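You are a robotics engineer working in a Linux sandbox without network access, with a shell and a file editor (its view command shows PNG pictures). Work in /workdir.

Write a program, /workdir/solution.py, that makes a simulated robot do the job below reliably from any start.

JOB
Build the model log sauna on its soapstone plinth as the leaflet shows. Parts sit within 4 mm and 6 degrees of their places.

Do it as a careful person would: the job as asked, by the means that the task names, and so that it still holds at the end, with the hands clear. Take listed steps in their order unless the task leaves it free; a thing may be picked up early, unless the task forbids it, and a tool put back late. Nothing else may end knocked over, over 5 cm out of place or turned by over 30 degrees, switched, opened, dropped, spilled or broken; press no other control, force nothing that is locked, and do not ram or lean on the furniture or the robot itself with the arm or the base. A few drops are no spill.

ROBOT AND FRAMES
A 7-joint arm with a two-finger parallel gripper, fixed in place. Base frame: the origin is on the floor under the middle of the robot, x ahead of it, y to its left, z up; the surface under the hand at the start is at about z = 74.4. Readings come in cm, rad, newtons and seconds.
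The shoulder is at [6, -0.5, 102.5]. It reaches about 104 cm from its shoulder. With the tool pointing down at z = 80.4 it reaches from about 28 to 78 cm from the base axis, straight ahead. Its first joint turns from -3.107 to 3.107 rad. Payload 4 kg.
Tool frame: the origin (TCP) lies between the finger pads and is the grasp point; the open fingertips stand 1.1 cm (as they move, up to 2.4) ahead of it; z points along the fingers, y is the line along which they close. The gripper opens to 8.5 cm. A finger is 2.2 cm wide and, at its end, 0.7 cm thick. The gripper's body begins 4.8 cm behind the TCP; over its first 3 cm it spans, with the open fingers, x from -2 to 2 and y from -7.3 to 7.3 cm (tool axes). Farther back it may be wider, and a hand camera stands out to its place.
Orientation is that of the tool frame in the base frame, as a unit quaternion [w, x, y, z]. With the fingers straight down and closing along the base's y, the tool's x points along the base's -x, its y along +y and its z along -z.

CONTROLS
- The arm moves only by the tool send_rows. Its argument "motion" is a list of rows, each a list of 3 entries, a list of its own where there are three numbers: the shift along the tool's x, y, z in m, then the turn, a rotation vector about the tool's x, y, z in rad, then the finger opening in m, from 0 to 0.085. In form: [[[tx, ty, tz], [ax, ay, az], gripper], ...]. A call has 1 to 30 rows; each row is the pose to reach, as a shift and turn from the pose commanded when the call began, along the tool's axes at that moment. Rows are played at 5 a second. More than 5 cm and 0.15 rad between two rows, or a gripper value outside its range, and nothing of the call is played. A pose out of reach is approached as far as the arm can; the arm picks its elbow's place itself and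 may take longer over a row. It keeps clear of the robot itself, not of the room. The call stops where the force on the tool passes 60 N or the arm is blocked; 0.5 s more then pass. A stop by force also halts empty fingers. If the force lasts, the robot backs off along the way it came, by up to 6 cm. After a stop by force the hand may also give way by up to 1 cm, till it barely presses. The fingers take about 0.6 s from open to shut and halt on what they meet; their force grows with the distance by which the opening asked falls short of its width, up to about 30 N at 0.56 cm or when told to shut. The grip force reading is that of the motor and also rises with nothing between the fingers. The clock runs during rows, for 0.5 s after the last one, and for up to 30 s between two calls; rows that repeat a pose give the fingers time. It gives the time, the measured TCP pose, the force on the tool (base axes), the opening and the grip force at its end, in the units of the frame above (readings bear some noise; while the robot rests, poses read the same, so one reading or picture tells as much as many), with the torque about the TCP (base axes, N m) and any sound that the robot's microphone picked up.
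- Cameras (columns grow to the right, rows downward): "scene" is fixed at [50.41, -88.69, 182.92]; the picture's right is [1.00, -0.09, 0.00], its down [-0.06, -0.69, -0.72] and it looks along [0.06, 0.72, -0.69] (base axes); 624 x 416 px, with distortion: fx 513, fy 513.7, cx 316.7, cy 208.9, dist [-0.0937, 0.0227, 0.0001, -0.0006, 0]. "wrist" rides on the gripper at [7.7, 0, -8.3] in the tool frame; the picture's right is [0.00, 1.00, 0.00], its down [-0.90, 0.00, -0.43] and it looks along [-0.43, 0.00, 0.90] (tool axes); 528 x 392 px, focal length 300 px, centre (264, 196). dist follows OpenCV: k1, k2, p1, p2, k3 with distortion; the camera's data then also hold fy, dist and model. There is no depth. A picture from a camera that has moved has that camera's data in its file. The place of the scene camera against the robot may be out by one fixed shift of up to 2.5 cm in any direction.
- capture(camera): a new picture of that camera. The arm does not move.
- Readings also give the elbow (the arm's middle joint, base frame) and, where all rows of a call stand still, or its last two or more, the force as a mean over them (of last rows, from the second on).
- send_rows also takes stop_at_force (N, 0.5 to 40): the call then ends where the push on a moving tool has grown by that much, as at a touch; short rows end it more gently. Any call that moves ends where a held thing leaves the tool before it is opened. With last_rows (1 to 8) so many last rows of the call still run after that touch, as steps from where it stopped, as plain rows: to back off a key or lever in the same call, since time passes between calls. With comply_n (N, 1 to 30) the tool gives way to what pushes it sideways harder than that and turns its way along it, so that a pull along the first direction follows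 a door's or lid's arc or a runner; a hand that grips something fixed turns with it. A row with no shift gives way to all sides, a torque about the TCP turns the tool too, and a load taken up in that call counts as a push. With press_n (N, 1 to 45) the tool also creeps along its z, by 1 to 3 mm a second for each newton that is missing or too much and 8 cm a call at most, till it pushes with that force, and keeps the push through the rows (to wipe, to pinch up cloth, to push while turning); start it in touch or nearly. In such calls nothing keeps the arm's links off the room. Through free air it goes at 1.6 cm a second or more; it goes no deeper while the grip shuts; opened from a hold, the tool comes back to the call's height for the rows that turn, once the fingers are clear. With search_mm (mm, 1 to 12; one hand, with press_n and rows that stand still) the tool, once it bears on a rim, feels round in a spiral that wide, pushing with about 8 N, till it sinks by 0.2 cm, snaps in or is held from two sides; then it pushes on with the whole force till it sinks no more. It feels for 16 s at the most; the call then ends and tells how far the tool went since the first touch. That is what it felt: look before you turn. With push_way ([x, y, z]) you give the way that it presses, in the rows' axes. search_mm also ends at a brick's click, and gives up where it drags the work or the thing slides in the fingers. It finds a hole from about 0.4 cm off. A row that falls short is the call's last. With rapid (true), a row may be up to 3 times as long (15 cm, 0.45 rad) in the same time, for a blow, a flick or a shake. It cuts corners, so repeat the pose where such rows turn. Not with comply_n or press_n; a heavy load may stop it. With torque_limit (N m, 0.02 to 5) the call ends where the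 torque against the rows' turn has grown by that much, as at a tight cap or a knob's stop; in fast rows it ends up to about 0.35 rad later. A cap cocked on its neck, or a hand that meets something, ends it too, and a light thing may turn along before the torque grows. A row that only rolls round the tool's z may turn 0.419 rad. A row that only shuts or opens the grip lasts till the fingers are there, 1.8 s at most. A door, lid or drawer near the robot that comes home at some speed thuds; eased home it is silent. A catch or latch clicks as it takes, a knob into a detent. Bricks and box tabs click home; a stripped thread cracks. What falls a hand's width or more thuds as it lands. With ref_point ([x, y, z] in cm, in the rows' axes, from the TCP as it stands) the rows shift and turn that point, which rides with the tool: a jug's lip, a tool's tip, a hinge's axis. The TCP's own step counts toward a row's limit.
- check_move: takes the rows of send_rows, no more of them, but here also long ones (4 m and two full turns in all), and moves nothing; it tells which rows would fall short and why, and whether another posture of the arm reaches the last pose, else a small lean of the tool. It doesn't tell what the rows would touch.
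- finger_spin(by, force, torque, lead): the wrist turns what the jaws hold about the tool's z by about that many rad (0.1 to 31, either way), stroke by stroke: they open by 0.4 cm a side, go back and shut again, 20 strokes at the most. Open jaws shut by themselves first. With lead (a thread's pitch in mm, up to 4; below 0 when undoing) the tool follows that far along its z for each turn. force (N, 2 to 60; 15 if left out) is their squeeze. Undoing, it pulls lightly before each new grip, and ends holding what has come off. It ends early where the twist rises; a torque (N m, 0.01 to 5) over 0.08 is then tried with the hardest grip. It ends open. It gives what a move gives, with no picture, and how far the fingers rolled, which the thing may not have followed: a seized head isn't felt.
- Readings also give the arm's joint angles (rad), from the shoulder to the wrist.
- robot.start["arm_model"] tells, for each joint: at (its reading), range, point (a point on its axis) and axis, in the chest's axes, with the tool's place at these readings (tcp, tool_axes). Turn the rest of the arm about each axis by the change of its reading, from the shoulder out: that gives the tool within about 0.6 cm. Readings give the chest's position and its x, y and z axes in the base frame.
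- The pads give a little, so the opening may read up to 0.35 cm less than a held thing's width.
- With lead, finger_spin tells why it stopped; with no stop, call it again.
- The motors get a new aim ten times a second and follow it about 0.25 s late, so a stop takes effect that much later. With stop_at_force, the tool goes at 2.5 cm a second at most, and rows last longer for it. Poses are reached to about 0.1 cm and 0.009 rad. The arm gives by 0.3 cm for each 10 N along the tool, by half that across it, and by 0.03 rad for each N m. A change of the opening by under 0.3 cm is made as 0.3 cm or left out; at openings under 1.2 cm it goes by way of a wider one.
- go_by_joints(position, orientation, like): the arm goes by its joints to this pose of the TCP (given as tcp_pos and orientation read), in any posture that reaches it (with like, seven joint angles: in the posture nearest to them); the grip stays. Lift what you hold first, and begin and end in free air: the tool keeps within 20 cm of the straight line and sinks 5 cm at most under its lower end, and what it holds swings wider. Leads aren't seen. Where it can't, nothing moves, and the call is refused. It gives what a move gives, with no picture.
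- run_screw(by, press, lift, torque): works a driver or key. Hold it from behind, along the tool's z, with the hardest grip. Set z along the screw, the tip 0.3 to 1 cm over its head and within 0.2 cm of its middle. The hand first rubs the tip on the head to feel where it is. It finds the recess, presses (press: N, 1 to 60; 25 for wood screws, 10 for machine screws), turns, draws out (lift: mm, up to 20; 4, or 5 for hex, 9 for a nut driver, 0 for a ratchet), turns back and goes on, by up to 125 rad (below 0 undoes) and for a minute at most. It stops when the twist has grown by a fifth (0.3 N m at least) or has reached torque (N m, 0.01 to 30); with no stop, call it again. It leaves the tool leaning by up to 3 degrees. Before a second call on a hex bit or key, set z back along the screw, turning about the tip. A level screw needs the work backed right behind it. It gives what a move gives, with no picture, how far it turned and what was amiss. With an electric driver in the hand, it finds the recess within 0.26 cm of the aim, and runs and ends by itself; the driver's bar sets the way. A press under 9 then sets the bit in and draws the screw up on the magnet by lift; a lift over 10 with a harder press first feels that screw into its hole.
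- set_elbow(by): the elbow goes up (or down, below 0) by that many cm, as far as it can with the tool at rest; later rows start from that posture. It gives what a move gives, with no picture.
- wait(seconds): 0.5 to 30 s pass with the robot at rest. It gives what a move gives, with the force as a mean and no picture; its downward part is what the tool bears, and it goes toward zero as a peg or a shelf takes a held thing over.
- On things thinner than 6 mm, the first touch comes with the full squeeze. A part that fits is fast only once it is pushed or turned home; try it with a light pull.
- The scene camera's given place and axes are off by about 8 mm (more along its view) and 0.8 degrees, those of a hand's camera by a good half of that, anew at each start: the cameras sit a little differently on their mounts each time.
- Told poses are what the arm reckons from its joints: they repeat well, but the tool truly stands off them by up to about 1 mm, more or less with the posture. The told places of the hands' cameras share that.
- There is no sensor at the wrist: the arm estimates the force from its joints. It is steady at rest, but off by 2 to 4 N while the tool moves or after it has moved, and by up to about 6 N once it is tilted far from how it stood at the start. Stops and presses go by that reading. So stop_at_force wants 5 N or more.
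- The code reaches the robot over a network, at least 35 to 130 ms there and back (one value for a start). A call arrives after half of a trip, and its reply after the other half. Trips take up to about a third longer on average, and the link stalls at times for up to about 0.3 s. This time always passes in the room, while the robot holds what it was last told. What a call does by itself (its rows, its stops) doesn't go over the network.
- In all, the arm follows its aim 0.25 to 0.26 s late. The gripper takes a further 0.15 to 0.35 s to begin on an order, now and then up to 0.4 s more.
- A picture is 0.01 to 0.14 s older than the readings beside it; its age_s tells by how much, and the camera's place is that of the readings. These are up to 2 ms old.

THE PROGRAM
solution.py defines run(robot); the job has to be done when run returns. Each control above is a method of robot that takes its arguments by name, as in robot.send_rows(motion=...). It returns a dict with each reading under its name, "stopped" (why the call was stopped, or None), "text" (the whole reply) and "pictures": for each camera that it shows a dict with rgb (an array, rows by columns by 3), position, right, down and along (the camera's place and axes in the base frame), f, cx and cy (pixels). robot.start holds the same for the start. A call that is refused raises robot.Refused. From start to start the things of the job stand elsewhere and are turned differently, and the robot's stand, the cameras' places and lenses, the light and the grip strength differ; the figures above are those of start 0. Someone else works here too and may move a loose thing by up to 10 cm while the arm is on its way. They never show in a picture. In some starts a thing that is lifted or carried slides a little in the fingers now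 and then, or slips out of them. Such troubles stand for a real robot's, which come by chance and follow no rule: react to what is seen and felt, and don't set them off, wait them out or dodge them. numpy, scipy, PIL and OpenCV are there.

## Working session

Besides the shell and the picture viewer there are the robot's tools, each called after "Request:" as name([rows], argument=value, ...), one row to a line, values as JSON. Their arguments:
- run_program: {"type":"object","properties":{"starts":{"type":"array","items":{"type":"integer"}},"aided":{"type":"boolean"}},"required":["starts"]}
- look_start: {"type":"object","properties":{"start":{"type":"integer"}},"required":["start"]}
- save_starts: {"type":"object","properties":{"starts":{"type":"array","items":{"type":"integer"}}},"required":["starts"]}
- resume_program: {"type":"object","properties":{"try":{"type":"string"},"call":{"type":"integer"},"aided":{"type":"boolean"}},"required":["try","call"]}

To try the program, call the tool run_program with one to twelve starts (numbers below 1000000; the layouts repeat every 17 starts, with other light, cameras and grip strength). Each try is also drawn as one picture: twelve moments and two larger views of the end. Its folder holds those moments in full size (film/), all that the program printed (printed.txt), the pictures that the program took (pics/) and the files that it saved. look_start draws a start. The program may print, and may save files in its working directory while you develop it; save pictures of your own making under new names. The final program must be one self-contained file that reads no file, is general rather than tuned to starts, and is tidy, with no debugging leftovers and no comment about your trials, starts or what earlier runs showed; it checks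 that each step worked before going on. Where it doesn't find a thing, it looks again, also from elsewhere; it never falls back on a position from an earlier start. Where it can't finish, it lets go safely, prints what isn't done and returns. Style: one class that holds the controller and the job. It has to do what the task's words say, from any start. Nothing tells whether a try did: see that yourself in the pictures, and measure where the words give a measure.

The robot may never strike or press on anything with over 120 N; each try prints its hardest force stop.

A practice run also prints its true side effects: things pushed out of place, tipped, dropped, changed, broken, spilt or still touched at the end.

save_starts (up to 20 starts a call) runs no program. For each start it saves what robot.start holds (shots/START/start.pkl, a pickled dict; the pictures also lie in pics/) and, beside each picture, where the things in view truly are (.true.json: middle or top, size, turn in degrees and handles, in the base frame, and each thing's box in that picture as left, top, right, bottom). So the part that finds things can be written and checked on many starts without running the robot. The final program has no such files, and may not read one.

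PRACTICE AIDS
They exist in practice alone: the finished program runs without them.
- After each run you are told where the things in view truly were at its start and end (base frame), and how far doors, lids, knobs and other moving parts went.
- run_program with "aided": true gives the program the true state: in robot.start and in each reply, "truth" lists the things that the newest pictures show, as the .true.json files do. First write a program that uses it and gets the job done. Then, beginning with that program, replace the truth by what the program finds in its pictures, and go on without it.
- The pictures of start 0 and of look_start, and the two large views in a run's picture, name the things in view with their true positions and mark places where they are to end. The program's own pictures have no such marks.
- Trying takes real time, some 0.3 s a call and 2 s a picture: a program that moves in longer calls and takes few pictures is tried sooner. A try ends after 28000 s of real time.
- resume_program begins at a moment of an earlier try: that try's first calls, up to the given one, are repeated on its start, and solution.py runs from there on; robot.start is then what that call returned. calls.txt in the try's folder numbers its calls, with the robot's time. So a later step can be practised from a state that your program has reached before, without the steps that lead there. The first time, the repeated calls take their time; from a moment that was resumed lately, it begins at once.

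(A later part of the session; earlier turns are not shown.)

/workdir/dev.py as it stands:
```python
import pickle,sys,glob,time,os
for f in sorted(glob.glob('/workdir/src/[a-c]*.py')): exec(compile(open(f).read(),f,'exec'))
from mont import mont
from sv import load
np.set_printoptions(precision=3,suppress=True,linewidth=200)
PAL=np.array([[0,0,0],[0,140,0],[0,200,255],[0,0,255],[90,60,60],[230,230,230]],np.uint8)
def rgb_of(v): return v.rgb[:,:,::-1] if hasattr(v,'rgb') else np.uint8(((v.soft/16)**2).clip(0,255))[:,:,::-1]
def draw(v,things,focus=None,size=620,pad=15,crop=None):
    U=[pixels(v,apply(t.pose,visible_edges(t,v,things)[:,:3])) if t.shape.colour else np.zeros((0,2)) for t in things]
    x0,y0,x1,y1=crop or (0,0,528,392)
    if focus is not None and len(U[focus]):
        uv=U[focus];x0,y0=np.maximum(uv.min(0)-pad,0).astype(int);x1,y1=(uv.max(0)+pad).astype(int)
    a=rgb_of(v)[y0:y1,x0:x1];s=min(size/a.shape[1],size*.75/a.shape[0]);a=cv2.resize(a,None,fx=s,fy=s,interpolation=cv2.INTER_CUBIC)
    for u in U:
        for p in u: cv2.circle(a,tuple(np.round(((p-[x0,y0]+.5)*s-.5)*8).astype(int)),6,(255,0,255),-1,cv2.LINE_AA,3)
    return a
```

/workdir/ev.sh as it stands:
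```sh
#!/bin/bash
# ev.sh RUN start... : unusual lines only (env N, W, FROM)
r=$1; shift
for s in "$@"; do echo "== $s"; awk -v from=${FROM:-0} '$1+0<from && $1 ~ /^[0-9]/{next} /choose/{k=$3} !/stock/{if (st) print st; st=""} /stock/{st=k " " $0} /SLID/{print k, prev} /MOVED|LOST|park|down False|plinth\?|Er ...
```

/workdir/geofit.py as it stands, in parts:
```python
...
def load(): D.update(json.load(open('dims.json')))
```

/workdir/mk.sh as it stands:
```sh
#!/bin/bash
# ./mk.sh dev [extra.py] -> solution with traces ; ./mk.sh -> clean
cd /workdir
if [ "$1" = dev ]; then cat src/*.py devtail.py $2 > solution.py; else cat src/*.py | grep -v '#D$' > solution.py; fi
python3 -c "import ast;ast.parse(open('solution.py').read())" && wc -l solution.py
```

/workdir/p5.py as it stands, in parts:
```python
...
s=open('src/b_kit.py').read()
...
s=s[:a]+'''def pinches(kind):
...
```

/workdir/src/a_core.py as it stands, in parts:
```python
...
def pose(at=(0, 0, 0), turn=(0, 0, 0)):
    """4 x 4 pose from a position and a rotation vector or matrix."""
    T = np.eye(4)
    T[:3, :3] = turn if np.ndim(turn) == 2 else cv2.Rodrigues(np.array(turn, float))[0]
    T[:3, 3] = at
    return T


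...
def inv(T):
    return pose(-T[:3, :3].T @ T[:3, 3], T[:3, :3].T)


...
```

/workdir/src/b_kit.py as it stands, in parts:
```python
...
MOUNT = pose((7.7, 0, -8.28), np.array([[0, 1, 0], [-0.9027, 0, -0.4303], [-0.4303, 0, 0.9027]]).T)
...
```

Request:
run_program(starts=[222,223,224,225,226,227,228,229,230,231,232,233])

```text
start 222: the program ran to its end; ended at 912 s after 476 calls; force stops 0; side effects: none; picture: runs/024_start222/film.png
truly, at the start (base frame, cm): soapstone plinth middle [52.6, 31.8, 74.7], turned -136.0 degrees; short log middle [9.5, 55.8, 74.6], turned -44.0 degrees; short log middle [35.6, 36.6, 74.6], turned 37.0 degrees; short log middle [14.2, 59.2, 74.6], turned -46.0 degrees; short log middle [23.5, 41.0, 74.6], turned -27.0 degrees; short log middle [19.7, 60.4, 74.6], turned -49.0 degrees; short log middle [30.3, 45.5, 74.6], turned -51.0 degrees; long log middle [26.2, 60.6, 74.6], turned -56.0 degrees; long log middle [35.2, 59.0, 74.6], turned -47.0 degrees; long log middle [42.1, 62.0, 74.6], turned -52.0 degrees; long log middle [52.1, 81.7, 74.6], turned -15.0 degrees; stub log middle [39.5, 20.1, 74.6], turned 56.0 degrees; stub log middle [45.6, 47.4, 74.6], turned 106.0 degrees; stub log middle [53.6, 54.0, 74.6], turned -140.0 degrees; stub log middle [55.5, 50.4, 74.6], turned 44.0 degrees; log gable middle [59.1, 12.7, 76.3], turned -47.0 degrees
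truly, at the end (base frame, cm): soapstone plinth middle [52.6, 31.8, 74.7], turned -136.0 degrees; short log middle [47.9, 26.9, 78.6], turned 135.0 degrees; short log middle [47.9, 26.9, 76.0], turned -45.0 degrees; short log middle [57.6, 36.4, 81.2], turned 135.0 degrees; short log middle [57.6, 36.4, 76.0], turned 135.0 degrees; short log middle [47.9, 26.9, 81.2], turned 135.0 degrees; short log middle [57.6, 36.4, 78.6], turned 134.0 degrees; long log middle [55.9, 28.5, 82.5], turned -136.0 degrees; long log middle [55.9, 28.5, 79.9], turned -135.0 degrees; long log middle [55.9, 28.5, 77.3], turned 44.0 degrees; long log middle [49.6, 34.9, 82.5], turned 45.0 degrees; stub log middle [45.4, 30.8, 77.3], turned -136.0 degrees; stub log middle [53.8, 39.0, 77.3], turned 45.0 degrees; stub log middle [45.4, 30.7, 79.9], turned -136.0 degrees; stub log middle [53.8, 39.0, 79.9], turned 45.0 degrees; red model door middle [49.6, 34.9, 77.9], turned -136.0 degrees
The sauna is built.

start 223: the program ran to its end; ended at 923 s after 467 calls; force stops 0; side effects: none; picture: runs/024_start223/film.png
truly, at the start (base frame, cm): soapstone plinth middle [49.2, 28.4, 74.6], turned -55.0 degrees; short log middle [12.9, 49.9, 74.6], turned -44.0 degrees; short log middle [26.0, 36.2, 74.6], turned -43.0 degrees; short log middle [21.4, 46.7, 74.6], turned -42.0 degrees; short log middle [26.3, 30.5, 74.6], turned 135.0 degrees; short log middle [20.9, 56.0, 74.6], turned -43.0 degrees; short log middle [33.5, 42.8, 74.6], turned -35.0 degrees; long log middle [29.1, 53.9, 74.6], turned -45.0 degrees; long log middle [30.2, 58.6, 74.6], turned -43.0 degrees; long log middle [32.3, 62.4, 74.6], turned -44.0 degrees; long log middle [36.1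, 75.8, 74.6], turned -75.0 degrees; stub log middle [43.0, 47.5, 74.6], turned 62.0 degrees; stub log middle [53.4, 54.3, 74.6], turned -95.0 degrees; stub log middle [46.7, 62.9, 74.6], turned 42.0 degrees; stub log middle [54.9, 44.6, 74.6], turned -167.0 degrees; log gable middle [47.9, 9.2, 76.2], turned -49.0 degrees
truly, at the end (base frame, cm): soapstone plinth middle [49.2, 28.4, 74.6], turned -55.0 degrees; short log middle [53.3, 23.1, 76.0], turned 35.0 degrees; short log middle [45.5, 34.2, 78.6], turned -145.0 degrees; short log middle [45.4, 34.2, 81.1], turned -145.0 degrees; short log middle [53.3, 23.0, 78.6], turned 35.0 degrees; short log middle [45.5, 34.2, 76.0], turned -145.0 degrees; long log middle [53.0, 31.2, 79.8], turned -55.0 degrees; long log middle [53.0, 31.2, 82.4], turned -54.0 degrees; long log middle [53.0, 31.2, 77.3], turned -55.0 degrees; long log middle [45.6, 26.1, 82.4], turned -54.0 degrees; stub log middle [42.3, 30.9, 77.3], turned 125.0 degrees; stub log middle [42.3, 30.8, 79.8], turned 125.0 degrees; stub log middle [49.0, 21.2, 77.3], turned -55.0 degrees; log gable middle [45.3, 34.2, 85.4], turned 35.0 degrees; red model door middle [45.7, 26.0, 77.9], turned -55.0 degrees; dark model roof middle [49.3, 28.7, 87.4], turned -54.0 degrees
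The sauna is built.

start 224: the program ran to its end; ended at 855 s after 475 calls; force stops 0; side effects: none; picture: runs/024_start224/film.png
truly, at the start (base frame, cm): soapstone plinth middle [49.8, 34.3, 75.3], turned -42.0 degrees; short log middle [11.0, 49.9, 75.3], turned -53.0 degrees; short log middle [24.9, 35.5, 75.3], turned -16.0 degrees; short log middle [12.7, 56.5, 75.3], turned -42.0 degrees; short log middle [26.6, 43.3, 75.3], turned -47.0 degrees; short log middle [14.3, 60.4, 75.3], turned -45.0 degrees; short log middle [39.6, 50.3, 75.3], turned -4.0 degrees; long log middle [22.7, 60.2, 75.3], turned -37.0 degrees; long log middle [26.0, 63.4, 75.3], turned -43.0 degrees; long log middle [33.7, 80.1, 75.3], turned -34.0 degrees; long log middle [35.6, 66.3, 75.3], turned -42.0 degrees; stub log middle [51.0, 53.6, 75.3], turned -13.0 degrees; stub log middle [36.8, 28.9, 75.3], turned -51.0 degrees; stub log middle [26.2, 68.4, 75.3], turned -39.0 degrees; stub log middle [65.0, 42.5, 75.3], turned -86.0 degrees; log gable middle [71.1, -1.2, 76.9], turned -18.0 degrees
truly, at the end (base frame, cm): soapstone plinth middle [49.8, 34.3, 75.3], turned -42.0 degrees; short log middle [45.0, 39.1, 76.7], turned 48.0 degrees; short log middle [55.0, 29.9, 79.3], turned -133.0 degrees; short log middle [45.0, 39.1, 79.3], turned 47.0 degrees; short log middle [45.0, 39.0, 81.8], turned -132.0 degrees; short log middle [55.1, 29.9, 76.7], turned 48.0 degrees; long log middle [53.1, 37.7, 80.5], turned -43.0 degrees; long log middle [53.1, 37.8, 83.1], turned -42.0 degrees; long log middle [47.0, 31.1, 83.1], turned -42.0 degrees; long log middle [53.1, 37.8, 78.0], turned 138.0 degrees; stub log middle [42.6, 35.2, 80.5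], turned 138.0 degrees; stub log middle [42.6, 35.1, 78.0], turned 137.0 degrees; log gable middle [45.0, 39.0, 86.1], turned -132.0 degrees; red model door middle [47.0, 31.2, 78.6], turned -42.0 degrees; dark model roof middle [50.0, 34.4, 88.1], turned -42.0 degrees; model chimney middle [50.1, 34.5, 93.3], turned -133.0 degrees
The sauna is built.

start 225: the program ran to its end; ended at 930 s after 533 calls; force stops 0; side effects: none; picture: runs/024_start225/film.png
truly, at the start (base frame, cm): soapstone plinth middle [52.5, 20.8, 75.2], turned -50.0 degrees; short log middle [11.1, 47.5, 75.1], turned 127.0 degrees; short log middle [39.4, 16.6, 75.1], turned -57.0 degrees; short log middle [18.0, 53.1, 75.1], turned -64.0 degrees; short log middle [28.1, 27.7, 75.1], turned -34.0 degrees; short log middle [36.2, 49.9, 75.1], turned 137.0 degrees; short log middle [24.8, 38.5, 75.1], turned -135.0 degrees; long log middle [31.0, 46.5, 75.1], turned -49.0 degrees; long log middle [47.4, 61.1, 75.1], turned 132.0 degrees; long log middle [37.6, 55.3, 75.1], turned -52.0 degrees; long log middle [39.3, 61.2, 75.1], turned -52.0 degrees; stub log middle [74.0, 26.9, 75.1], turned 93.0 degrees; stub log middle [39.2, 34.2, 75.1], turned -51.0 degrees; stub log middle [57.6, 35.7, 75.1], turned -77.0 degrees; stub log middle [62.3, 41.4, 75.1], turned -31.0 degrees; log gable middle [62.8, 2.3, 76.8], turned -13.0 degrees
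truly, at the end (base frame, cm): soapstone plinth middle [52.5, 20.8, 75.2], turned -50.0 degrees; short log middle [57.1, 15.8, 79.1], turned 39.0 degrees; short log middle [48.4, 26.3, 79.1], turned 39.0 degrees; short log middle [57.0, 15.7, 81.7], turned 39.0 degrees; short log middle [48.4, 26.2, 76.5], turned 40.0 degrees; short log middle [48.4, 26.2, 81.7], turned -141.0 degrees; short log middle [57.1, 15.7, 76.5], turned -140.0 degrees; long log middle [56.2, 23.8, 83.0], turned -51.0 degrees; long log middle [49.3, 18.1, 83.0], turned -50.0 degrees; long log middle [56.2, 23.8, 80.4], turned -50.0 degrees; long log middle [56.2, 23.8, 77.8], turned 130.0 degrees; stub log middle [52.9, 13.6, 80.4], turned -51.0 degrees; stub log middle [53.0, 13.6, 77.8], turned -51.0 degrees; stub log middle [45.5, 22.7, 77.8], turned 129.0 degrees; stub log middle [45.4, 22.7, 80.4], turned 129.0 degrees; log gable middle [57.0, 15.7, 85.9], turned 39.0 degrees
The sauna is built.

start 226: the program ran to its end; ended at 758 s after 432 calls; force stops 0; side effects: none; picture: runs/024_start226/film.png
truly, at the start (base frame, cm): soapstone plinth middle [47.5, 34.0, 76.3], turned -45.0 degrees; short log middle [9.4, 53.0, 76.2], turned -46.0 degrees; short log middle [21.5, 40.4, 76.2], turned -69.0 degrees; short log middle [14.6, 56.0, 76.2], turned -57.0 degrees; short log middle [26.7, 44.7, 76.2], turned -47.0 degrees; short log middle [19.0, 59.5, 76.2], turned -49.0 degrees; short log middle [30.5, 46.7, 76.2], turned -44.0 degrees; long log middle [27.3, 58.1, 76.2], turned -54.0 degrees; long log middle [34.6, 57.0, 76.2], turned -47.0 degrees; long log middle [43.4, 66.3, 76.2], turned 45.0 degrees; long log middle [34.7, 79.2, 76.2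], turned -63.0 degrees; stub log middle [32.3, 68.1, 76.2], turned 156.0 degrees; stub log middle [51.7, 51.6, 76.2], turned 38.0 degrees; stub log middle [63.2, 39.8, 76.2], turned 136.0 degrees; stub log middle [49.7, 59.4, 76.2], turned -56.0 degrees; log gable middle [50.9, 15.7, 77.9], turned 40.0 degrees
truly, at the end (base frame, cm): soapstone plinth middle [47.5, 34.0, 76.3], turned -45.0 degrees; short log middle [42.8, 39.0, 80.2], turned -135.0 degrees; short log middle [52.4, 29.4, 77.7], turned -135.0 degrees; short log middle [42.8, 39.0, 77.7], turned -135.0 degrees; short log middle [52.4, 29.4, 82.8], turned 45.0 degrees; short log middle [52.4, 29.4, 80.2], turned -135.0 degrees; long log middle [50.8, 37.3, 81.5], turned -45.0 degrees; long log middle [50.8, 37.4, 78.9], turned 135.0 degrees; long log middle [50.8, 37.3, 84.1], turned 135.0 degrees; long log middle [44.4, 31.0, 84.1], turned -45.0 degrees; stub log middle [48.6, 26.8, 81.5], turned -46.0 degrees; stub log middle [40.3, 35.2, 78.9], turned 135.0 degrees; stub log middle [48.6, 26.9, 78.9], turned -45.0 degrees; log gable middle [52.4, 29.4, 87.1], turned 45.0 degrees; red model door middle [44.5, 31.0, 79.6], turned 135.0 degrees; dark model roof middle [47.6, 34.2, 89.0], turned -45.0 degrees
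The sauna is built.

start 227: the program ran to its end; ended at 778 s after 454 calls; force stops 0; side effects: none; picture: runs/024_start227/film.png
truly, at the start (base frame, cm): soapstone plinth middle [46.4, 34.4, 76.3], turned 43.0 degrees; short log middle [-1.6, 56.2, 76.2], turned 162.0 degrees; short log middle [14.0, 40.2, 76.2], turned -48.0 degrees; short log middle [9.0, 57.0, 76.2], turned -38.0 degrees; short log middle [19.4, 45.2, 76.2], turned -43.0 degrees; short log middle [11.6, 61.8, 76.2], turned 139.0 degrees; short log middle [26.3, 51.1, 76.2], turned -49.0 degrees; long log middle [24.5, 61.1, 76.2], turned 129.0 degrees; long log middle [44.6, 78.3, 76.2], turned -71.0 degrees; long log middle [24.6, 67.3, 76.2], turned -43.0 degrees; long log middle [30.7, 71.7, 76.2], turned -20.0 degrees; stub log middle [38.0, 50.7, 76.2], turned -116.0 degrees; stub log middle [44.2, 50.0, 76.2], turned 52.0 degrees; stub log middle [29.0, 36.3, 76.2], turned -106.0 degrees; stub log middle [54.3, 52.1, 76.2], turned 124.0 degrees; log gable middle [43.8, 16.8, 77.9], turned -39.0 degrees
truly, at the end (base frame, cm): soapstone plinth middle [46.4, 34.4, 76.3], turned 43.0 degrees; short log middle [41.3, 29.9, 82.8], turned 133.0 degrees; short log middle [41.2, 29.9, 77.7], turned -46.0 degrees; short log middle [41.3, 29.9, 80.2], turned -47.0 degrees; short log middle [51.2, 39.2, 77.7], turned -46.0 degrees; short log middle [51.2, 39.3, 82.8], turned 133.0 degrees; short log middle [51.2, 39.3, 80.2], turned -46.0 degrees; long log middle [43.1, 37.8, 78.9], turned 43.0 degrees; long log middle [49.2, 31.3, 84.1], turned -137.0 degrees; long log middle [43.1, 37.8, 81.5], turned -137.0 degrees; long log middle [43.1, 37.9,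 84.1], turned -137.0 degrees; stub log middle [45.0, 27.3, 78.9], turned -137.0 degrees; stub log middle [53.6, 35.3, 78.9], turned 44.0 degrees; stub log middle [45.0, 27.2, 81.5], turned -136.0 degrees; red model door middle [49.3, 31.3, 79.6], turned -137.0 degrees; dark model roof middle [46.2, 34.6, 89.0], turned 43.0 degrees
The sauna is built.

start 228: the program ran to its end; ended at 919 s after 468 calls; force stops 0; side effects: none; picture: runs/024_start228/film.png
truly, at the start (base frame, cm): soapstone plinth middle [48.3, 36.8, 75.8], turned -41.0 degrees; short log middle [11.1, 46.2, 75.7], turned 136.0 degrees; short log middle [16.5, 47.5, 75.7], turned -41.0 degrees; short log middle [14.0, 54.4, 75.7], turned -42.0 degrees; short log middle [26.6, 43.0, 75.7], turned -42.0 degrees; short log middle [17.6, 56.6, 75.7], turned -44.0 degrees; short log middle [30.9, 47.2, 75.7], turned -40.0 degrees; long log middle [22.5, 60.1, 75.7], turned -42.0 degrees; long log middle [30.1, 58.6, 75.7], turned -43.0 degrees; long log middle [27.1, 67.7, 75.7], turned -45.0 degrees; long log middle [34.7, 67.9, 75.7], turned -49.0 degrees; stub log middle [38.4, 20.7, 75.7], turned 131.0 degrees; stub log middle [45.4, 54.4, 75.7], turned 45.0 degrees; stub log middle [63.7, 42.6, 75.7], turned -87.0 degrees; stub log middle [47.9, 73.9, 75.7], turned -89.0 degrees; log gable middle [43.9, 24.0, 77.4], turned 148.0 degrees
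truly, at the end (base frame, cm): soapstone plinth middle [48.3, 36.8, 75.8], turned -41.0 degrees; short log middle [43.3, 41.4, 79.7], turned -131.0 degrees; short log middle [53.6, 32.4, 79.7], turned -131.0 degrees; short log middle [43.3, 41.4, 82.3], turned 49.0 degrees; short log middle [43.3, 41.4, 77.2], turned 49.0 degrees; short log middle [53.6, 32.5, 77.2], turned -131.0 degrees; long log middle [51.4, 40.3, 83.6], turned 139.0 degrees; long log middle [45.5, 33.5, 83.6], turned -41.0 degrees; long log middle [51.4, 40.3, 78.5], turned -41.0 degrees; long log middle [51.4, 40.3, 81.0], turned -41.0 degrees; stub log middle [41.0, 37.4, 81.0], turned 139.0 degrees; stub log middle [41.0, 37.4, 78.5], turned 139.0 degrees; red model door middle [45.4, 33.5, 79.1], turned 139.0 degrees; dark model roof middle [48.5, 36.9, 88.5], turned 139.0 degrees; model chimney middle [48.5, 36.9, 93.8], turned 49.0 degrees
The sauna is built.

start 229: the program ran to its end; ended at 783 s after 417 calls; force stops 0; side effects: none; picture: runs/024_start229/film.png
truly, at the start (base frame, cm): soapstone plinth middle [55.6, 14.5, 75.3], turned -53.0 degrees; short log middle [19.4, 38.2, 75.2], turned -53.0 degrees; short log middle [36.1, 18.6, 75.2], turned 122.0 degrees; short log middle [19.5, 45.6, 75.2], turned 135.0 degrees; short log middle [38.2, 26.2, 75.2], turned 130.0 degrees; short log middle [28.0, 42.9, 75.2], turned -49.0 degrees; short log middle [63.5, 39.8, 75.2], turned -46.0 degrees; long log middle [35.4, 40.2, 75.2], turned -54.0 degrees; long log middle [31.3, 55.7, 75.2], turned -59.0 degrees; long log middle [41.7, 50.7, 75.2], turned -53.0 degrees; long log middle [46.8, 53.0, 75.2], turned -47.0 degrees; stub log middle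 [71.1, 25.9, 75.2], turned -30.0 degrees; stub log middle [66.9, 20.7, 75.2], turned 163.0 degrees; stub log middle [56.2, 38.4, 75.2], turned -17.0 degrees; stub log middle [52.2, 58.5, 75.2], turned 83.0 degrees; log gable middle [62.0, -7.7, 76.9], turned 151.0 degrees
truly, at the end (base frame, cm): soapstone plinth middle [55.6, 14.5, 75.3], turned -53.0 degrees; short log middle [51.6, 20.1, 76.7], turned 37.0 degrees; short log middle [59.9, 9.3, 76.7], turned 37.0 degrees; short log middle [51.7, 20.1, 79.2], turned -143.0 degrees; short log middle [59.9, 9.2, 81.8], turned -143.0 degrees; short log middle [59.9, 9.2, 79.2], turned -143.0 degrees; long log middle [59.4, 17.4, 83.1], turned -53.0 degrees; long log middle [59.4, 17.4, 80.5], turned 127.0 degrees; long log middle [52.2, 11.9, 83.1], turned -53.0 degrees; long log middle [59.4, 17.4, 77.9], turned 127.0 degrees; stub log middle [55.7, 7.3, 77.9], turned -53.0 degrees; stub log middle [55.7, 7.3, 80.5], turned -53.0 degrees; log gable middle [59.9, 9.2, 86.1], turned 37.0 degrees; red model door middle [52.2, 11.9, 78.6], turned 127.0 degrees; dark model roof middle [55.9, 14.6, 88.0], turned -53.0 degrees; model chimney middle [56.0, 14.6, 93.2], turned 37.0 degrees
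The sauna is built.

start 230: the program ran to its end; ended at 792 s after 434 calls; force stops 0; side effects: none; picture: runs/024_start230/film.png
truly, at the start (base frame, cm): soapstone plinth middle [50.7, 33.0, 75.9], turned -48.0 degrees; short log middle [6.7, 56.8, 75.8], turned 152.0 degrees; short log middle [29.2, 35.0, 75.8], turned -44.0 degrees; short log middle [13.3, 59.6, 75.8], turned 143.0 degrees; short log middle [29.5, 40.7, 75.8], turned -46.0 degrees; short log middle [16.2, 44.0, 75.8], turned -47.0 degrees; short log middle [31.8, 44.2, 75.8], turned -48.0 degrees; long log middle [28.4, 57.1, 75.8], turned -44.0 degrees; long log middle [28.9, 62.8, 75.8], turned -50.0 degrees; long log middle [26.0, 74.8, 75.8], turned 125.0 degrees; long log middle [48.4, 69.5, 75.8], turned 115.0 degrees; stub log middle [48.1, 54.7, 75.8], turned 37.0 degrees; stub log middle [47.0, 17.2, 75.8], turned -174.0 degrees; stub log middle [54.0, 53.5, 75.8], turned 60.0 degrees; stub log middle [61.7, 45.6, 75.8], turned -97.0 degrees; log gable middle [68.6, 9.1, 77.5], turned 133.0 degrees
truly, at the end (base frame, cm): soapstone plinth middle [50.7, 33.0, 75.9], turned -48.0 degrees; short log middle [55.5, 28.0, 77.2], turned 42.0 degrees; short log middle [55.4, 28.1, 79.8], turned 42.0 degrees; short log middle [55.5, 28.1, 82.4], turned 42.0 degrees; short log middle [46.4, 38.2, 77.2], turned 42.0 degrees; long log middle [54.3, 36.1, 81.1], turned 131.0 degrees; long log middle [54.3, 36.2, 78.5], turned -48.0 degrees; long log middle [54.3, 36.1, 83.7], turned 132.0 degrees; long log middle [47.6, 30.1, 83.7], turned 132.0 degrees; stub log middle [51.5, 25.8, 78.5], turned -48.0 degrees; stub log middle [51.5, 25.7, 81.1], turned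 -48.0 degrees; log gable middle [55.4, 28.0, 86.6], turned -138.0 degrees; dark model roof middle [50.9, 33.1, 88.6], turned -48.0 degrees; model chimney middle [51.0, 33.0, 93.8], turned 132.0 degrees
The sauna is built.

start 231: the program ran to its end; ended at 762 s after 433 calls; force stops 0; side effects: none; picture: runs/024_start231/film.png
truly, at the start (base frame, cm): soapstone plinth middle [53.9, 25.9, 75.5], turned -43.0 degrees; short log middle [9.1, 47.3, 75.5], turned 123.0 degrees; short log middle [33.7, 22.1, 75.5], turned 135.0 degrees; short log middle [15.5, 49.9, 75.5], turned -51.0 degrees; short log middle [28.7, 35.5, 75.5], turned -37.0 degrees; short log middle [21.7, 50.1, 75.5], turned -45.0 degrees; short log middle [69.0, 33.6, 75.5], turned 131.0 degrees; long log middle [28.7, 49.6, 75.5], turned -39.0 degrees; long log middle [34.2, 52.9, 75.5], turned -48.0 degrees; long log middle [36.1, 57.3, 75.5], turned -43.0 degrees; long log middle [42.4, 60.8, 75.5], turned 141.0 degrees; stub log middle [39.3, 34.8, 75.5], turned 135.0 degrees; stub log middle [44.3, 39.3, 75.5], turned -36.0 degrees; stub log middle [49.6, 48.8, 75.5], turned 48.0 degrees; stub log middle [65.3, 30.7, 75.5], turned 126.0 degrees; log gable middle [74.2, -4.6, 77.1], turned -139.0 degrees
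truly, at the end (base frame, cm): soapstone plinth middle [53.9, 25.9, 75.5], turned -44.0 degrees; short log middle [49.1, 30.7, 79.5], turned -134.0 degrees; short log middle [49.1, 30.8, 76.9], turned -134.0 degrees; short log middle [59.0, 21.4, 82.1], turned 46.0 degrees; short log middle [59.0, 21.4, 76.9], turned -133.0 degrees; short log middle [49.1, 30.8, 82.1], turned 47.0 degrees; short log middle [59.1, 21.4, 79.5], turned 47.0 degrees; long log middle [57.2, 29.4, 80.8], turned -43.0 degrees; long log middle [57.2, 29.3, 83.3], turned -44.0 degrees; long log middle [51.0, 22.8, 83.3], turned 136.0 degrees; long log middle [57.2, 29.4, 78.2], turned -44.0 degrees; stub log middle [55.3, 18.7, 78.2], turned -43.0 degrees; stub log middle [46.7, 27.0, 78.2], turned 136.0 degrees; stub log middle [55.3, 18.7, 80.8], turned -44.0 degrees; log gable middle [59.0, 21.5, 86.3], turned 46.0 degrees; red model door middle [50.9, 22.9, 78.8], turned -44.0 degrees
The sauna is built.

start 232: the program ran to its end; ended at 4063 s after 1833 calls; force stops 0; side effects: none; picture: runs/024_start232/film.png
truly, at the start (base frame, cm): soapstone plinth middle [35.0, 41.2, 74.9], turned 33.0 degrees; short log middle [-13.2, 55.2, 74.8], turned -51.0 degrees; short log middle [4.2, 42.7, 74.8], turned -40.0 degrees; short log middle [-4.5, 56.2, 74.8], turned -34.0 degrees; short log middle [8.4, 44.8, 74.8], turned -42.0 degrees; short log middle [-1.4, 60.1, 74.8], turned -47.0 degrees; short log middle [11.8, 47.0, 74.8], turned -40.0 degrees; long log middle [4.1, 62.2, 74.8], turned -46.0 degrees; long log middle [5.4, 68.5, 74.8], turned -39.0 degrees; long log middle [8.4, 72.7, 74.8], turned -42.0 degrees; long log middle [25.6, 77.1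, 74.8], turned 67.0 degrees; stub log middle [25.2, 56.4, 74.8], turned -52.0 degrees; stub log middle [28.8, 62.7, 74.8], turned 175.0 degrees; stub log middle [20.0, 30.5, 74.8], turned -176.0 degrees; stub log middle [14.1, 79.0, 74.8], turned 10.0 degrees; log gable middle [31.2, 20.2, 76.5], turned -65.0 degrees
truly, at the end (base frame, cm): soapstone plinth middle [35.0, 41.2, 74.9], turned 33.0 degrees; short log middle [29.2, 37.9, 81.4], turned -57.0 degrees; short log middle [29.2, 37.9, 78.8], turned 123.0 degrees; short log middle [40.6, 45.3, 76.2], turned -57.0 degrees; short log middle [40.6, 45.3, 78.8], turned 123.0 degrees; short log middle [29.2, 37.8, 76.2], turned -57.0 degrees; short log middle [-10.7, 70.7, 74.5], turned -109.0 degrees; long log middle [4.1, 62.2, 74.8], turned -46.0 degrees; long log middle [32.4, 45.3, 80.1], turned -147.0 degrees; long log middle [32.4, 45.4, 77.5], turned -147.0 degrees; long log middle [25.6, 77.1, 74.8], turned 67.0 degrees; stub log middle [32.4, 34.6, 80.1], turned -147.0 degrees; stub log middle [42.3, 41.0, 77.5], turned 33.0 degrees; stub log middle [32.4, 34.6, 77.5], turned -147.0 degrees; stub log middle [42.3, 41.0, 80.1], turned 33.0 degrees; log gable middle [31.2, 20.2, 76.5], turned -65.0 degrees
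Not done: short log (step 7), long log (step 8), long log (step 8), gable (step 9), gable (step 9), roof (step 10), chimney (step 11)

start 233: the program ran to its end; ended at 957 s after 504 calls; force stops 0; side effects: none; picture: runs/024_start233/film.png
truly, at the start (base frame, cm): soapstone plinth middle [46.4, 36.2, 75.1], turned -39.0 degrees; short log middle [5.6, 51.4, 75.0], turned -40.0 degrees; short log middle [22.2, 37.8, 75.0], turned -36.0 degrees; short log middle [10.9, 53.0, 75.0], turned -39.0 degrees; short log middle [37.1, 54.1, 75.0], turned -125.0 degrees; short log middle [10.5, 60.0, 75.0], turned -55.0 degrees; short log middle [41.7, 19.3, 75.0], turned -41.0 degrees; long log middle [20.0, 58.5, 75.0], turned -39.0 degrees; long log middle [23.9, 60.3, 75.0], turned -39.0 degrees; long log middle [25.8, 63.3, 75.0], turned -41.0 degrees; long log middle [35.5, 79.8, 75.0], turned 52.0 degrees; stub log middle [29.1, 42.4, 75.0], turned -65.0 degrees; stub log middle [33.6, 29.8, 75.0], turned 16.0 degrees; stub log middle [49.9, 50.8, 75.0], turned 168.0 degrees; stub log middle [62.8, 42.4, 75.0], turned -150.0 degrees; log gable middle [75.8, 3.6, 76.7], turned 142.0 degrees
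truly, at the end (base frame, cm): soapstone plinth middle [46.4, 36.2, 75.1], turned -39.0 degrees; short log middle [41.3, 40.8, 79.0], turned 51.0 degrees; short log middle [41.2, 40.8, 81.6], turned 51.0 degrees; short log middle [41.3, 40.8, 76.5], turned 51.0 degrees; long log middle [49.3, 40.0, 80.3], turned 141.0 degrees; long log middle [43.7, 33.0, 82.9], turned -39.0 degrees; long log middle [49.4, 40.0, 82.9], turned 141.0 degrees; long log middle [49.4, 40.0, 77.7], turned -39.0 degrees; stub log middle [39.1, 36.8, 77.7], turned 140.0 degrees; stub log middle [39.1, 36.7, 80.3], turned 141.0 degrees; log gable middle [41.3, 40.7, 85.9], turned 51.0 degrees; dark model roof middle [46.5, 36.5, 87.8], turned -39.0 degrees; model chimney middle [46.4, 36.5, 93.0], turned 51.0 degrees
The sauna is built.
```

View /workdir/runs/024_start232/film.png

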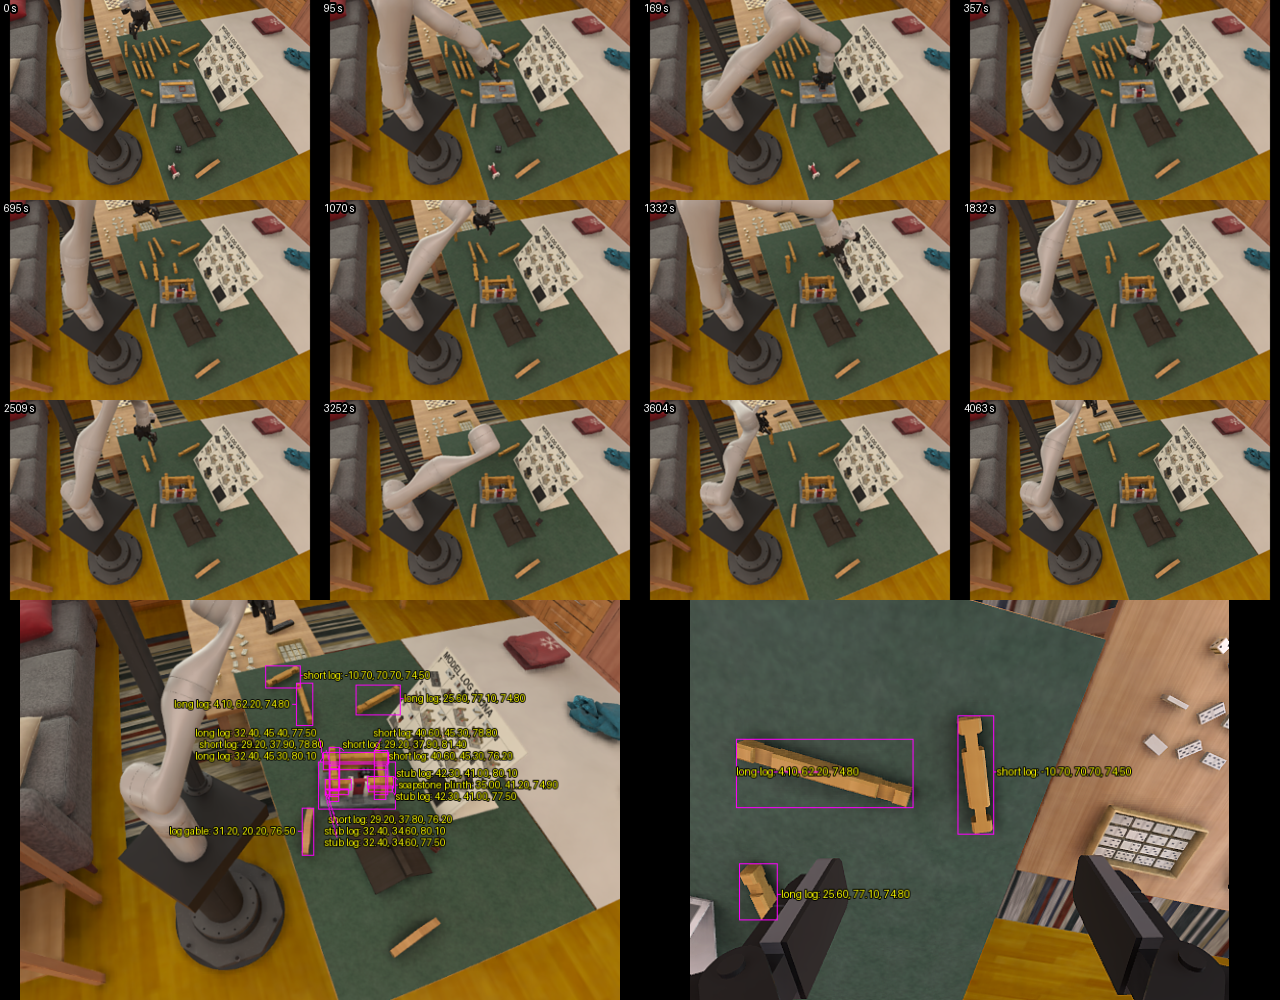

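```bash
cd /workdir; ls runs/024_start232/pics | wc -l; ls runs/024_start232/pics | head -4; cat runs/024_start232/pics/$(ls runs/024_start232/pics | grep json | sed -n 5p) | tr -d ' \n' | cut -c1-600; cat tools.py | head -30
```

```text
1454
000_scene.json
000_scene.png
000_wrist.json
000_wrist.png
{"position":[13.11,79.95,119.45],"right":[0.9958,-0.0915,0.0012],"down":[-0.0915,-0.9958,0.0008],"along":[0.0011,-0.0009,-1.0],"f":299.5,"cx":264.0,"cy":196.0,"age_s":0.02}
import numpy as np, cv2, json, pickle
def loadpic(path):
    d=json.load(open(path.replace('.png','.json')))
    for k in ('position','right','down','along'): d[k]=np.array(d[k],float)
    d['rgb']=cv2.imread(path)[:,:,::-1].copy()
    return d
def ray(p,uv):
    uv=np.atleast_2d(np.array(uv,float))
    K=np.array([[p['f'],0,p['cx']],[0,p.get('fy',p['f']),p['cy']],[0,0,1]])
    n=cv2.undistortPoints(uv.reshape(-1,1,2),K,np.array(p.get('dist',[0]*5),float)).reshape(-1,2)
    return n[:,:1]*p['right']+n[:,1:]*p['down']+p['along']
def onz(p,uv,z):
    r=ray(p,uv); return p['position']+r*((z-p['position'][2])/r[:,2:])
def proj(p,X):
    X=np.atleast_2d(np.array(X,float))-p['position']
    c=np.stack([X@p['right'],X@p['down'],X@p['along']],1)
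    K=np.array([[p['f'],0,p['cx']],[0,p.get('fy',p['f']),p['cy']],[0,0,1]])
    return cv2.projectPoints(c,np.zeros(3),np.zeros(3),K,np.array(p.get('dist',[0]*5),float))[0].reshape(-1,2)
```

```bash
cd /workdir && ./mk.sh dev && python3 - <<'E'
import json,glob,numpy as np
fs=sorted(glob.glob('runs/024_start232/pics/*_wrist.json'),key=lambda f:int(f.split('/')[-1].split('_')[0]))
o=[]
for f in fs:
    d=json.load(open(f));p=np.array(d['position'])
    if p[2]<88 and np.hypot(p[0]-35,p[1]-41)>17: o.append('%s(%d,%d,%d)'%(f.split('/')[-1].split('_')[0],*p))
print(' '.join(o))
E
```

```text
1751 solution.py
073(58,12,85) 136(-8,49,84) 228(-14,57,80) 248(-7,66,84) 266(-10,60,83) 305(20,63,82) 324(3,77,84) 340(10,38,84) 358(7,50,84) 430(14,39,84) 448(19,63,84) 465(19,77,85) 472(26,58,85) 482(26,58,84) 499(0,73,84) 569(4,69,84) 587(-21,58,81) 591(-22,60,85) 593(-22,60,85) 595(-22,60,85) 600(-22,60,87) 631(-1,55,79) 636(-1,55,76) 640(-1,55,85) 646(-4,58,84) 666(16,47,87) 671(1,53,84) 674(1,53,81) 831(-5,59,85) 835(-3,57,77) 1053(-5,58,85) 1057(-3,56,77) 1217(-4,60,85) 1221(-2,58,77) 1385(-4,60,85) 1389(-2,58,77) 1410(2,37,81) 1414(0,47,84) 1417(0,47,81) 1427(0,47,81) 1431(-1,47,84) 1435(-1,46,81) 1445(-1,47,82) 1452(13,46,87) 1462(5,42,84) 1542(23,62,82) 1551(12,68,87) 1554(12,68,87) 1613(15,63,84) 1665(9,68,87) 1670(-4,53,83) 1675(-4,53,80)
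```

Request:
run_program(starts=[232])

```text
start 232: the program ran to its end; ended at 1584 s after 806 calls; force stops 0; side effects: none; picture: runs/025_start232/film.png
truly, at the start (base frame, cm): soapstone plinth middle [35.0, 41.2, 74.9], turned 33.0 degrees; short log middle [-13.2, 55.2, 74.8], turned -51.0 degrees; short log middle [4.2, 42.7, 74.8], turned -40.0 degrees; short log middle [-4.5, 56.2, 74.8], turned -34.0 degrees; short log middle [8.4, 44.8, 74.8], turned -42.0 degrees; short log middle [-1.4, 60.1, 74.8], turned -47.0 degrees; short log middle [11.8, 47.0, 74.8], turned -40.0 degrees; long log middle [4.1, 62.2, 74.8], turned -46.0 degrees; long log middle [5.4, 68.5, 74.8], turned -39.0 degrees; long log middle [8.4, 72.7, 74.8], turned -42.0 degrees; long log middle [25.6, 77.1, 74.8], turned 67.0 degrees; stub log middle [25.2, 56.4, 74.8], turned -52.0 degrees; stub log middle [28.8, 62.7, 74.8], turned 175.0 degrees; stub log middle [20.0, 30.5, 74.8], turned -176.0 degrees; stub log middle [14.1, 79.0, 74.8], turned 10.0 degrees; log gable middle [31.2, 20.2, 76.5], turned -65.0 degrees
truly, at the end (base frame, cm): soapstone plinth middle [35.0, 41.2, 74.9], turned 33.0 degrees; short log middle [29.1, 37.8, 76.2], turned 123.0 degrees; short log middle [40.6, 45.3, 78.8], turned 123.0 degrees; short log middle [29.2, 37.9, 78.8], turned 123.0 degrees; short log middle [40.6, 45.3, 81.4], turned -57.0 degrees; short log middle [40.6, 45.3, 76.2], turned 123.0 degrees; short log middle [29.2, 37.9, 81.4], turned 123.0 degrees; stub log middle [42.2, 41.0, 77.5], turned 33.0 degrees; stub log middle [32.4, 34.6, 77.5], turned -147.0 degrees; red model door middle [37.3, 37.8, 78.2], turned -147.0 degrees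; dark model roof middle [34.9, 41.7, 87.6], turned 33.0 degrees; model chimney middle [34.9, 41.7, 92.8], turned -57.0 degrees; log sauna leaflet middle [53.9, 62.7, 86.8], turned -44.0 degrees
The sauna is built.
built 20 calls 806 real 1180 cpu 103 lost 4
```

```bash
cd /workdir && cat > pv.py <<'E'
import sys,cv2,numpy as np,glob
run=sys.argv[1];T=[]
for n in sys.argv[2:]:
    im=cv2.imread('runs/%s/pics/%03d_wrist.png'%(run,int(n)));im=cv2.resize(im,(330,245),interpolation=cv2.INTER_AREA);cv2.putText(im,n,(3,16),0,.6,(0,255,255),2);T.append(im)
while len(T)%4:T.append(0*T[0])
cv2.imwrite('v/m.png',np.vstack([np.hstack(T[i:i+4]) for i in range(0,len(T),4)]))
E
ls runs/024_start232/pics | grep png | cut -d_ -f1 | sort -n | awk '$1>575 && $1<700 || $1>820&&$1<850' | tr '\n' ' '; python3 pv.py 024_start232 587 591 600 631 636 640 646 666 671 674 831 835 1053 1057 1217 1221; N=60 ./ev.sh 025 232 | grep -v "SLID\| hold \|down\|seat" | cut -c1-100
```

```text
576 580 583 587 591 593 595 600 622 626 631 636 640 642 646 650 654 658 662 666 671 674 678 680 683 685 687 689 691 693 695 698 821 824 826 829 831 835 840 844 848 == 232
 48 stock 23 []
 48 NOTE posture
stub 247 park [19.85 56.32 73.45] [0. 0. 1.]
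short 300 LOST short log [13.44 45.76 80.83] 0.6
short 341 stock 20 []
short 341 NOTE posture
short 346 NOTE audit 3 []
short 354 LOST short log [12.76 46.42 80.93] 0.64
short 394 stock 20 []
short 394 NOTE posture
short 399 NOTE audit 3 []
short 426 LOST short log [ 8.48 44.87 80.87] 0.6
short 467 stock 20 ['short log' [ 8.99 46.39 74.35] [0. 1. 0.]]
short 470 placed stub log 0.00 0.00 0.0
short 470 NOTE second look
short 477 NOTE audit 3 []
short 485 park [ 8.63 48.83 80.45] [1. 0. 0.]
short 494 NOTE posture
short 504 park [ 7.19 49.99 80.45] [ 1. 0. -0.]
short 523 park [ 7.13 53.98 75.97] [ 0. 0. -1.]
short 552 NOTE posture
chimney 653 LOST chimney [47.27 40.32 95.32] 1.52
chimney 693 stock 20 ['chimney' [50.96 35.05 74.53] [1.  0.  0.06]]
chimney 696 NOTE audit 1 []
chimney 699 NOTE missed
chimney 740 stock 20 ['chimney' [51.03 35.  74.53] [1.  0.  0.06]]
chimney 748 park [49.58 31.96 74.53] [1. 0. 0.06]
chimney 767 park [49.49 32.02 73.45] [0. 0. 1.]
```

View /workdir/v/m.png

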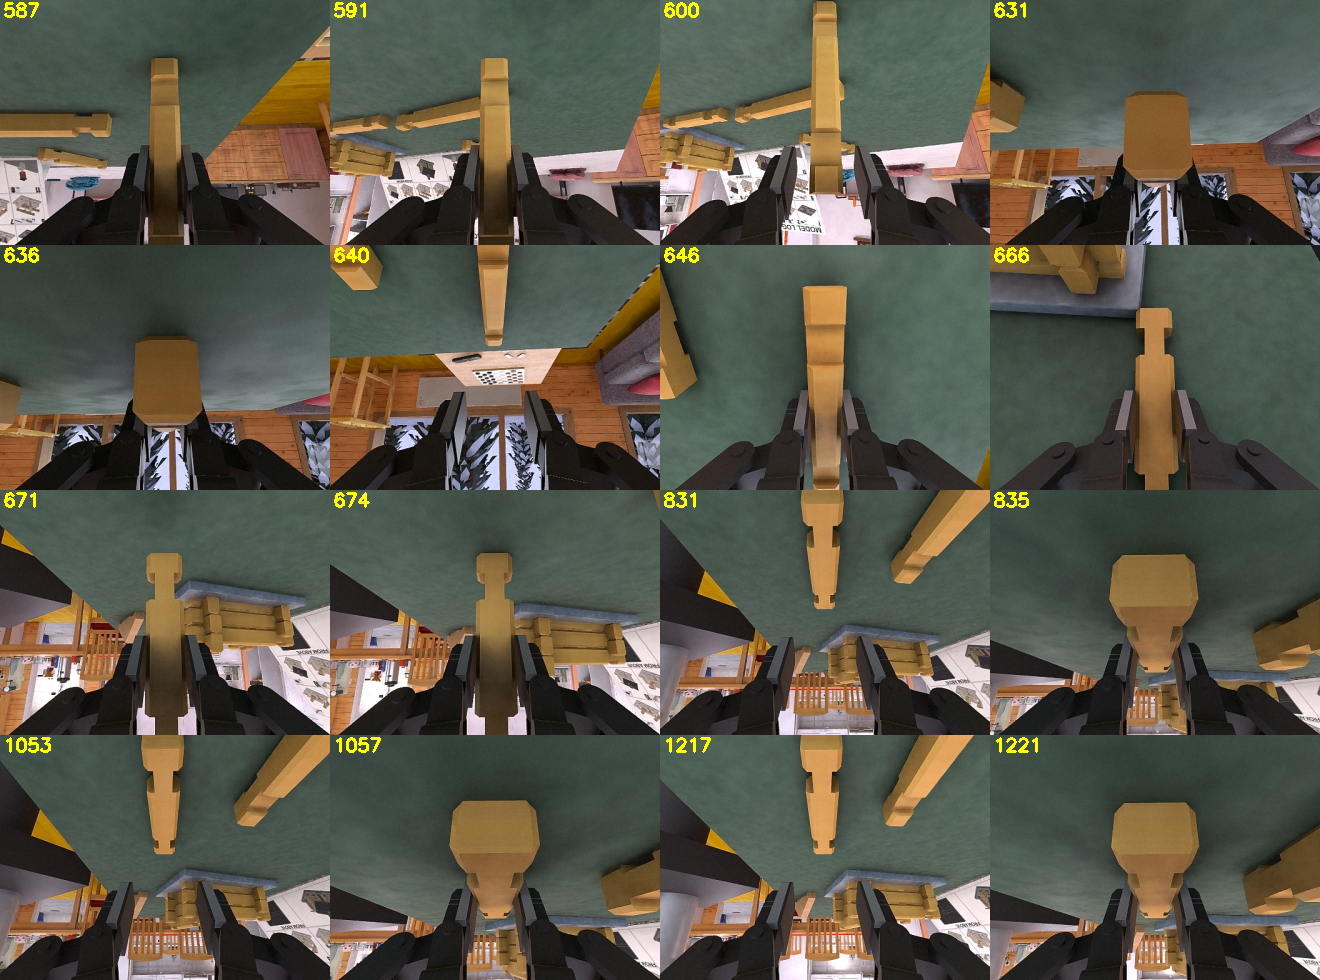

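```bash
cd /workdir && python3 - <<'E'
import json,glob,numpy as np
from dev2 import *
fs=sorted(glob.glob('runs/024_start232/pics/*_wrist.json'),key=lambda f:int(f.split('/')[-1].split('_')[0]))
o=[];prev=0
for f in fs:
    n=int(f.split('/')[-1].split('_')[0]);d=json.load(open(f));T=pose(d['position'],np.array([d['right'],d['down'],d['along']]).T)@inv(MOUNT)
    if n>655 and (T[2,3]<86 or n-prev>3 and T[2,3]<100): o.append('%d(%d,%d,%d|%.1f,%.1f)'%(n,*T[:3,3],*T[:2,2]))
    prev=n
print(' '.join(o))
E
python3 pv.py 024_start232 678 680 683 685 1389 1410 1414 1417 1427 1431 1435 1445 1452 1462 1670 1675
```

```text
658(29,37,91|-0.0,-0.0) 662(14,50,84|0.4,-0.5) 666(15,48,76|0.4,-0.5) 671(10,46,84|0.6,-0.5) 674(10,46,81|0.6,-0.5) 678(10,46,96|0.6,-0.5) 728(13,48,95|-0.4,-0.5) 778(8,46,90|-0.0,-0.0) 831(3,52,84|0.5,-0.4) 835(5,50,76|0.5,-0.4) 840(10,46,84|0.6,-0.5) 844(10,46,81|0.6,-0.5) 848(10,46,96|0.6,-0.5) 952(14,48,92|-0.4,-0.5) 999(9,45,90|0.0,0.0) 1053(3,51,84|0.5,-0.4) 1057(5,49,76|0.5,-0.4) 1062(10,46,84|0.6,-0.5) 1066(10,46,81|0.6,-0.5) 1070(10,46,96|0.6,-0.5) 1150(14,46,96|0.1,0.1) 1164(8,46,90|0.0,0.0) 1217(3,53,84|0.5,-0.4) 1221(5,51,76|0.5,-0.4) 1226(10,46,84|0.6,-0.5) 1229(10,46,81|0.6,-0.5) 1233(10,46,96|0.6,-0.5) 1321(10,43,96|-0.1,-0.1) 1331(9,46,90|0.0,0.0) 1385(3,52,84|0.5,-0.4) 1389(5,50,76|0.5,-0.4) 1394(10,46,84|0.6,-0.5) 1399(10,46,81|0.6,-0.5) 1403(10,46,96|0.6,-0.5) 1410(11,45,81|0.5,0.5) 1414(11,45,84|0.7,-0.1) 1417(11,45,81|0.7,-0.1) 1421(11,45,96|0.7,-0.1) 1427(11,45,81|0.7,-0.1) 1431(9,45,84|0.7,-0.1) 1435(9,45,81|0.7,-0.1) 1439(9,45,96|0.7,-0.1) 1445(9,45,81|0.7,-0.1) 1449(13,45,78|-0.7,-0.3) 1452(13,46,75|-0.7,-0.3) 1456(13,45,85|-0.7,-0.3) 1458(12,45,85|-0.0,0.0) 1462(12,45,76|-0.0,0.0) 1512(22,52,84|-0.6,-0.2) 1516(19,50,76|-0.6,-0.2) 1520(11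,68,84|0.4,0.6) 1525(11,68,81|0.4,0.6) 1529(11,68,96|0.4,0.6) 1542(14,68,81|-0.6,0.4) 1547(12,68,78|-0.3,0.6) 1551(12,68,76|-0.3,0.6) 1554(12,68,76|-0.3,0.6) 1560(12,68,85|-0.3,0.6) 1609(11,70,85|-0.0,0.0) 1613(11,70,76|-0.0,0.0) 1615(11,70,80|-0.0,0.0) 1661(11,65,84|-0.4,0.5) 1665(9,67,76|-0.4,0.5) 1670(-13,61,84|-0.6,0.5) 1675(-12,61,81|-0.6,0.5) 1679(-12,61,96|-0.6,0.5) 1692(-15,62,81|0.5,0.5) 1696(-14,62,85|0.6,0.3) 1698(-14,62,84|0.6,0.3) 1700(-14,62,84|0.6,0.3) 1705(-14,62,85|0.6,0.3) 1723(-14,62,85|0.6,0.3) 1769(-13,58,96|0.6,0.2) 1815(-13,58,96|0.6,0.2) 1867(-12,65,90|-0.0,0.0)
```

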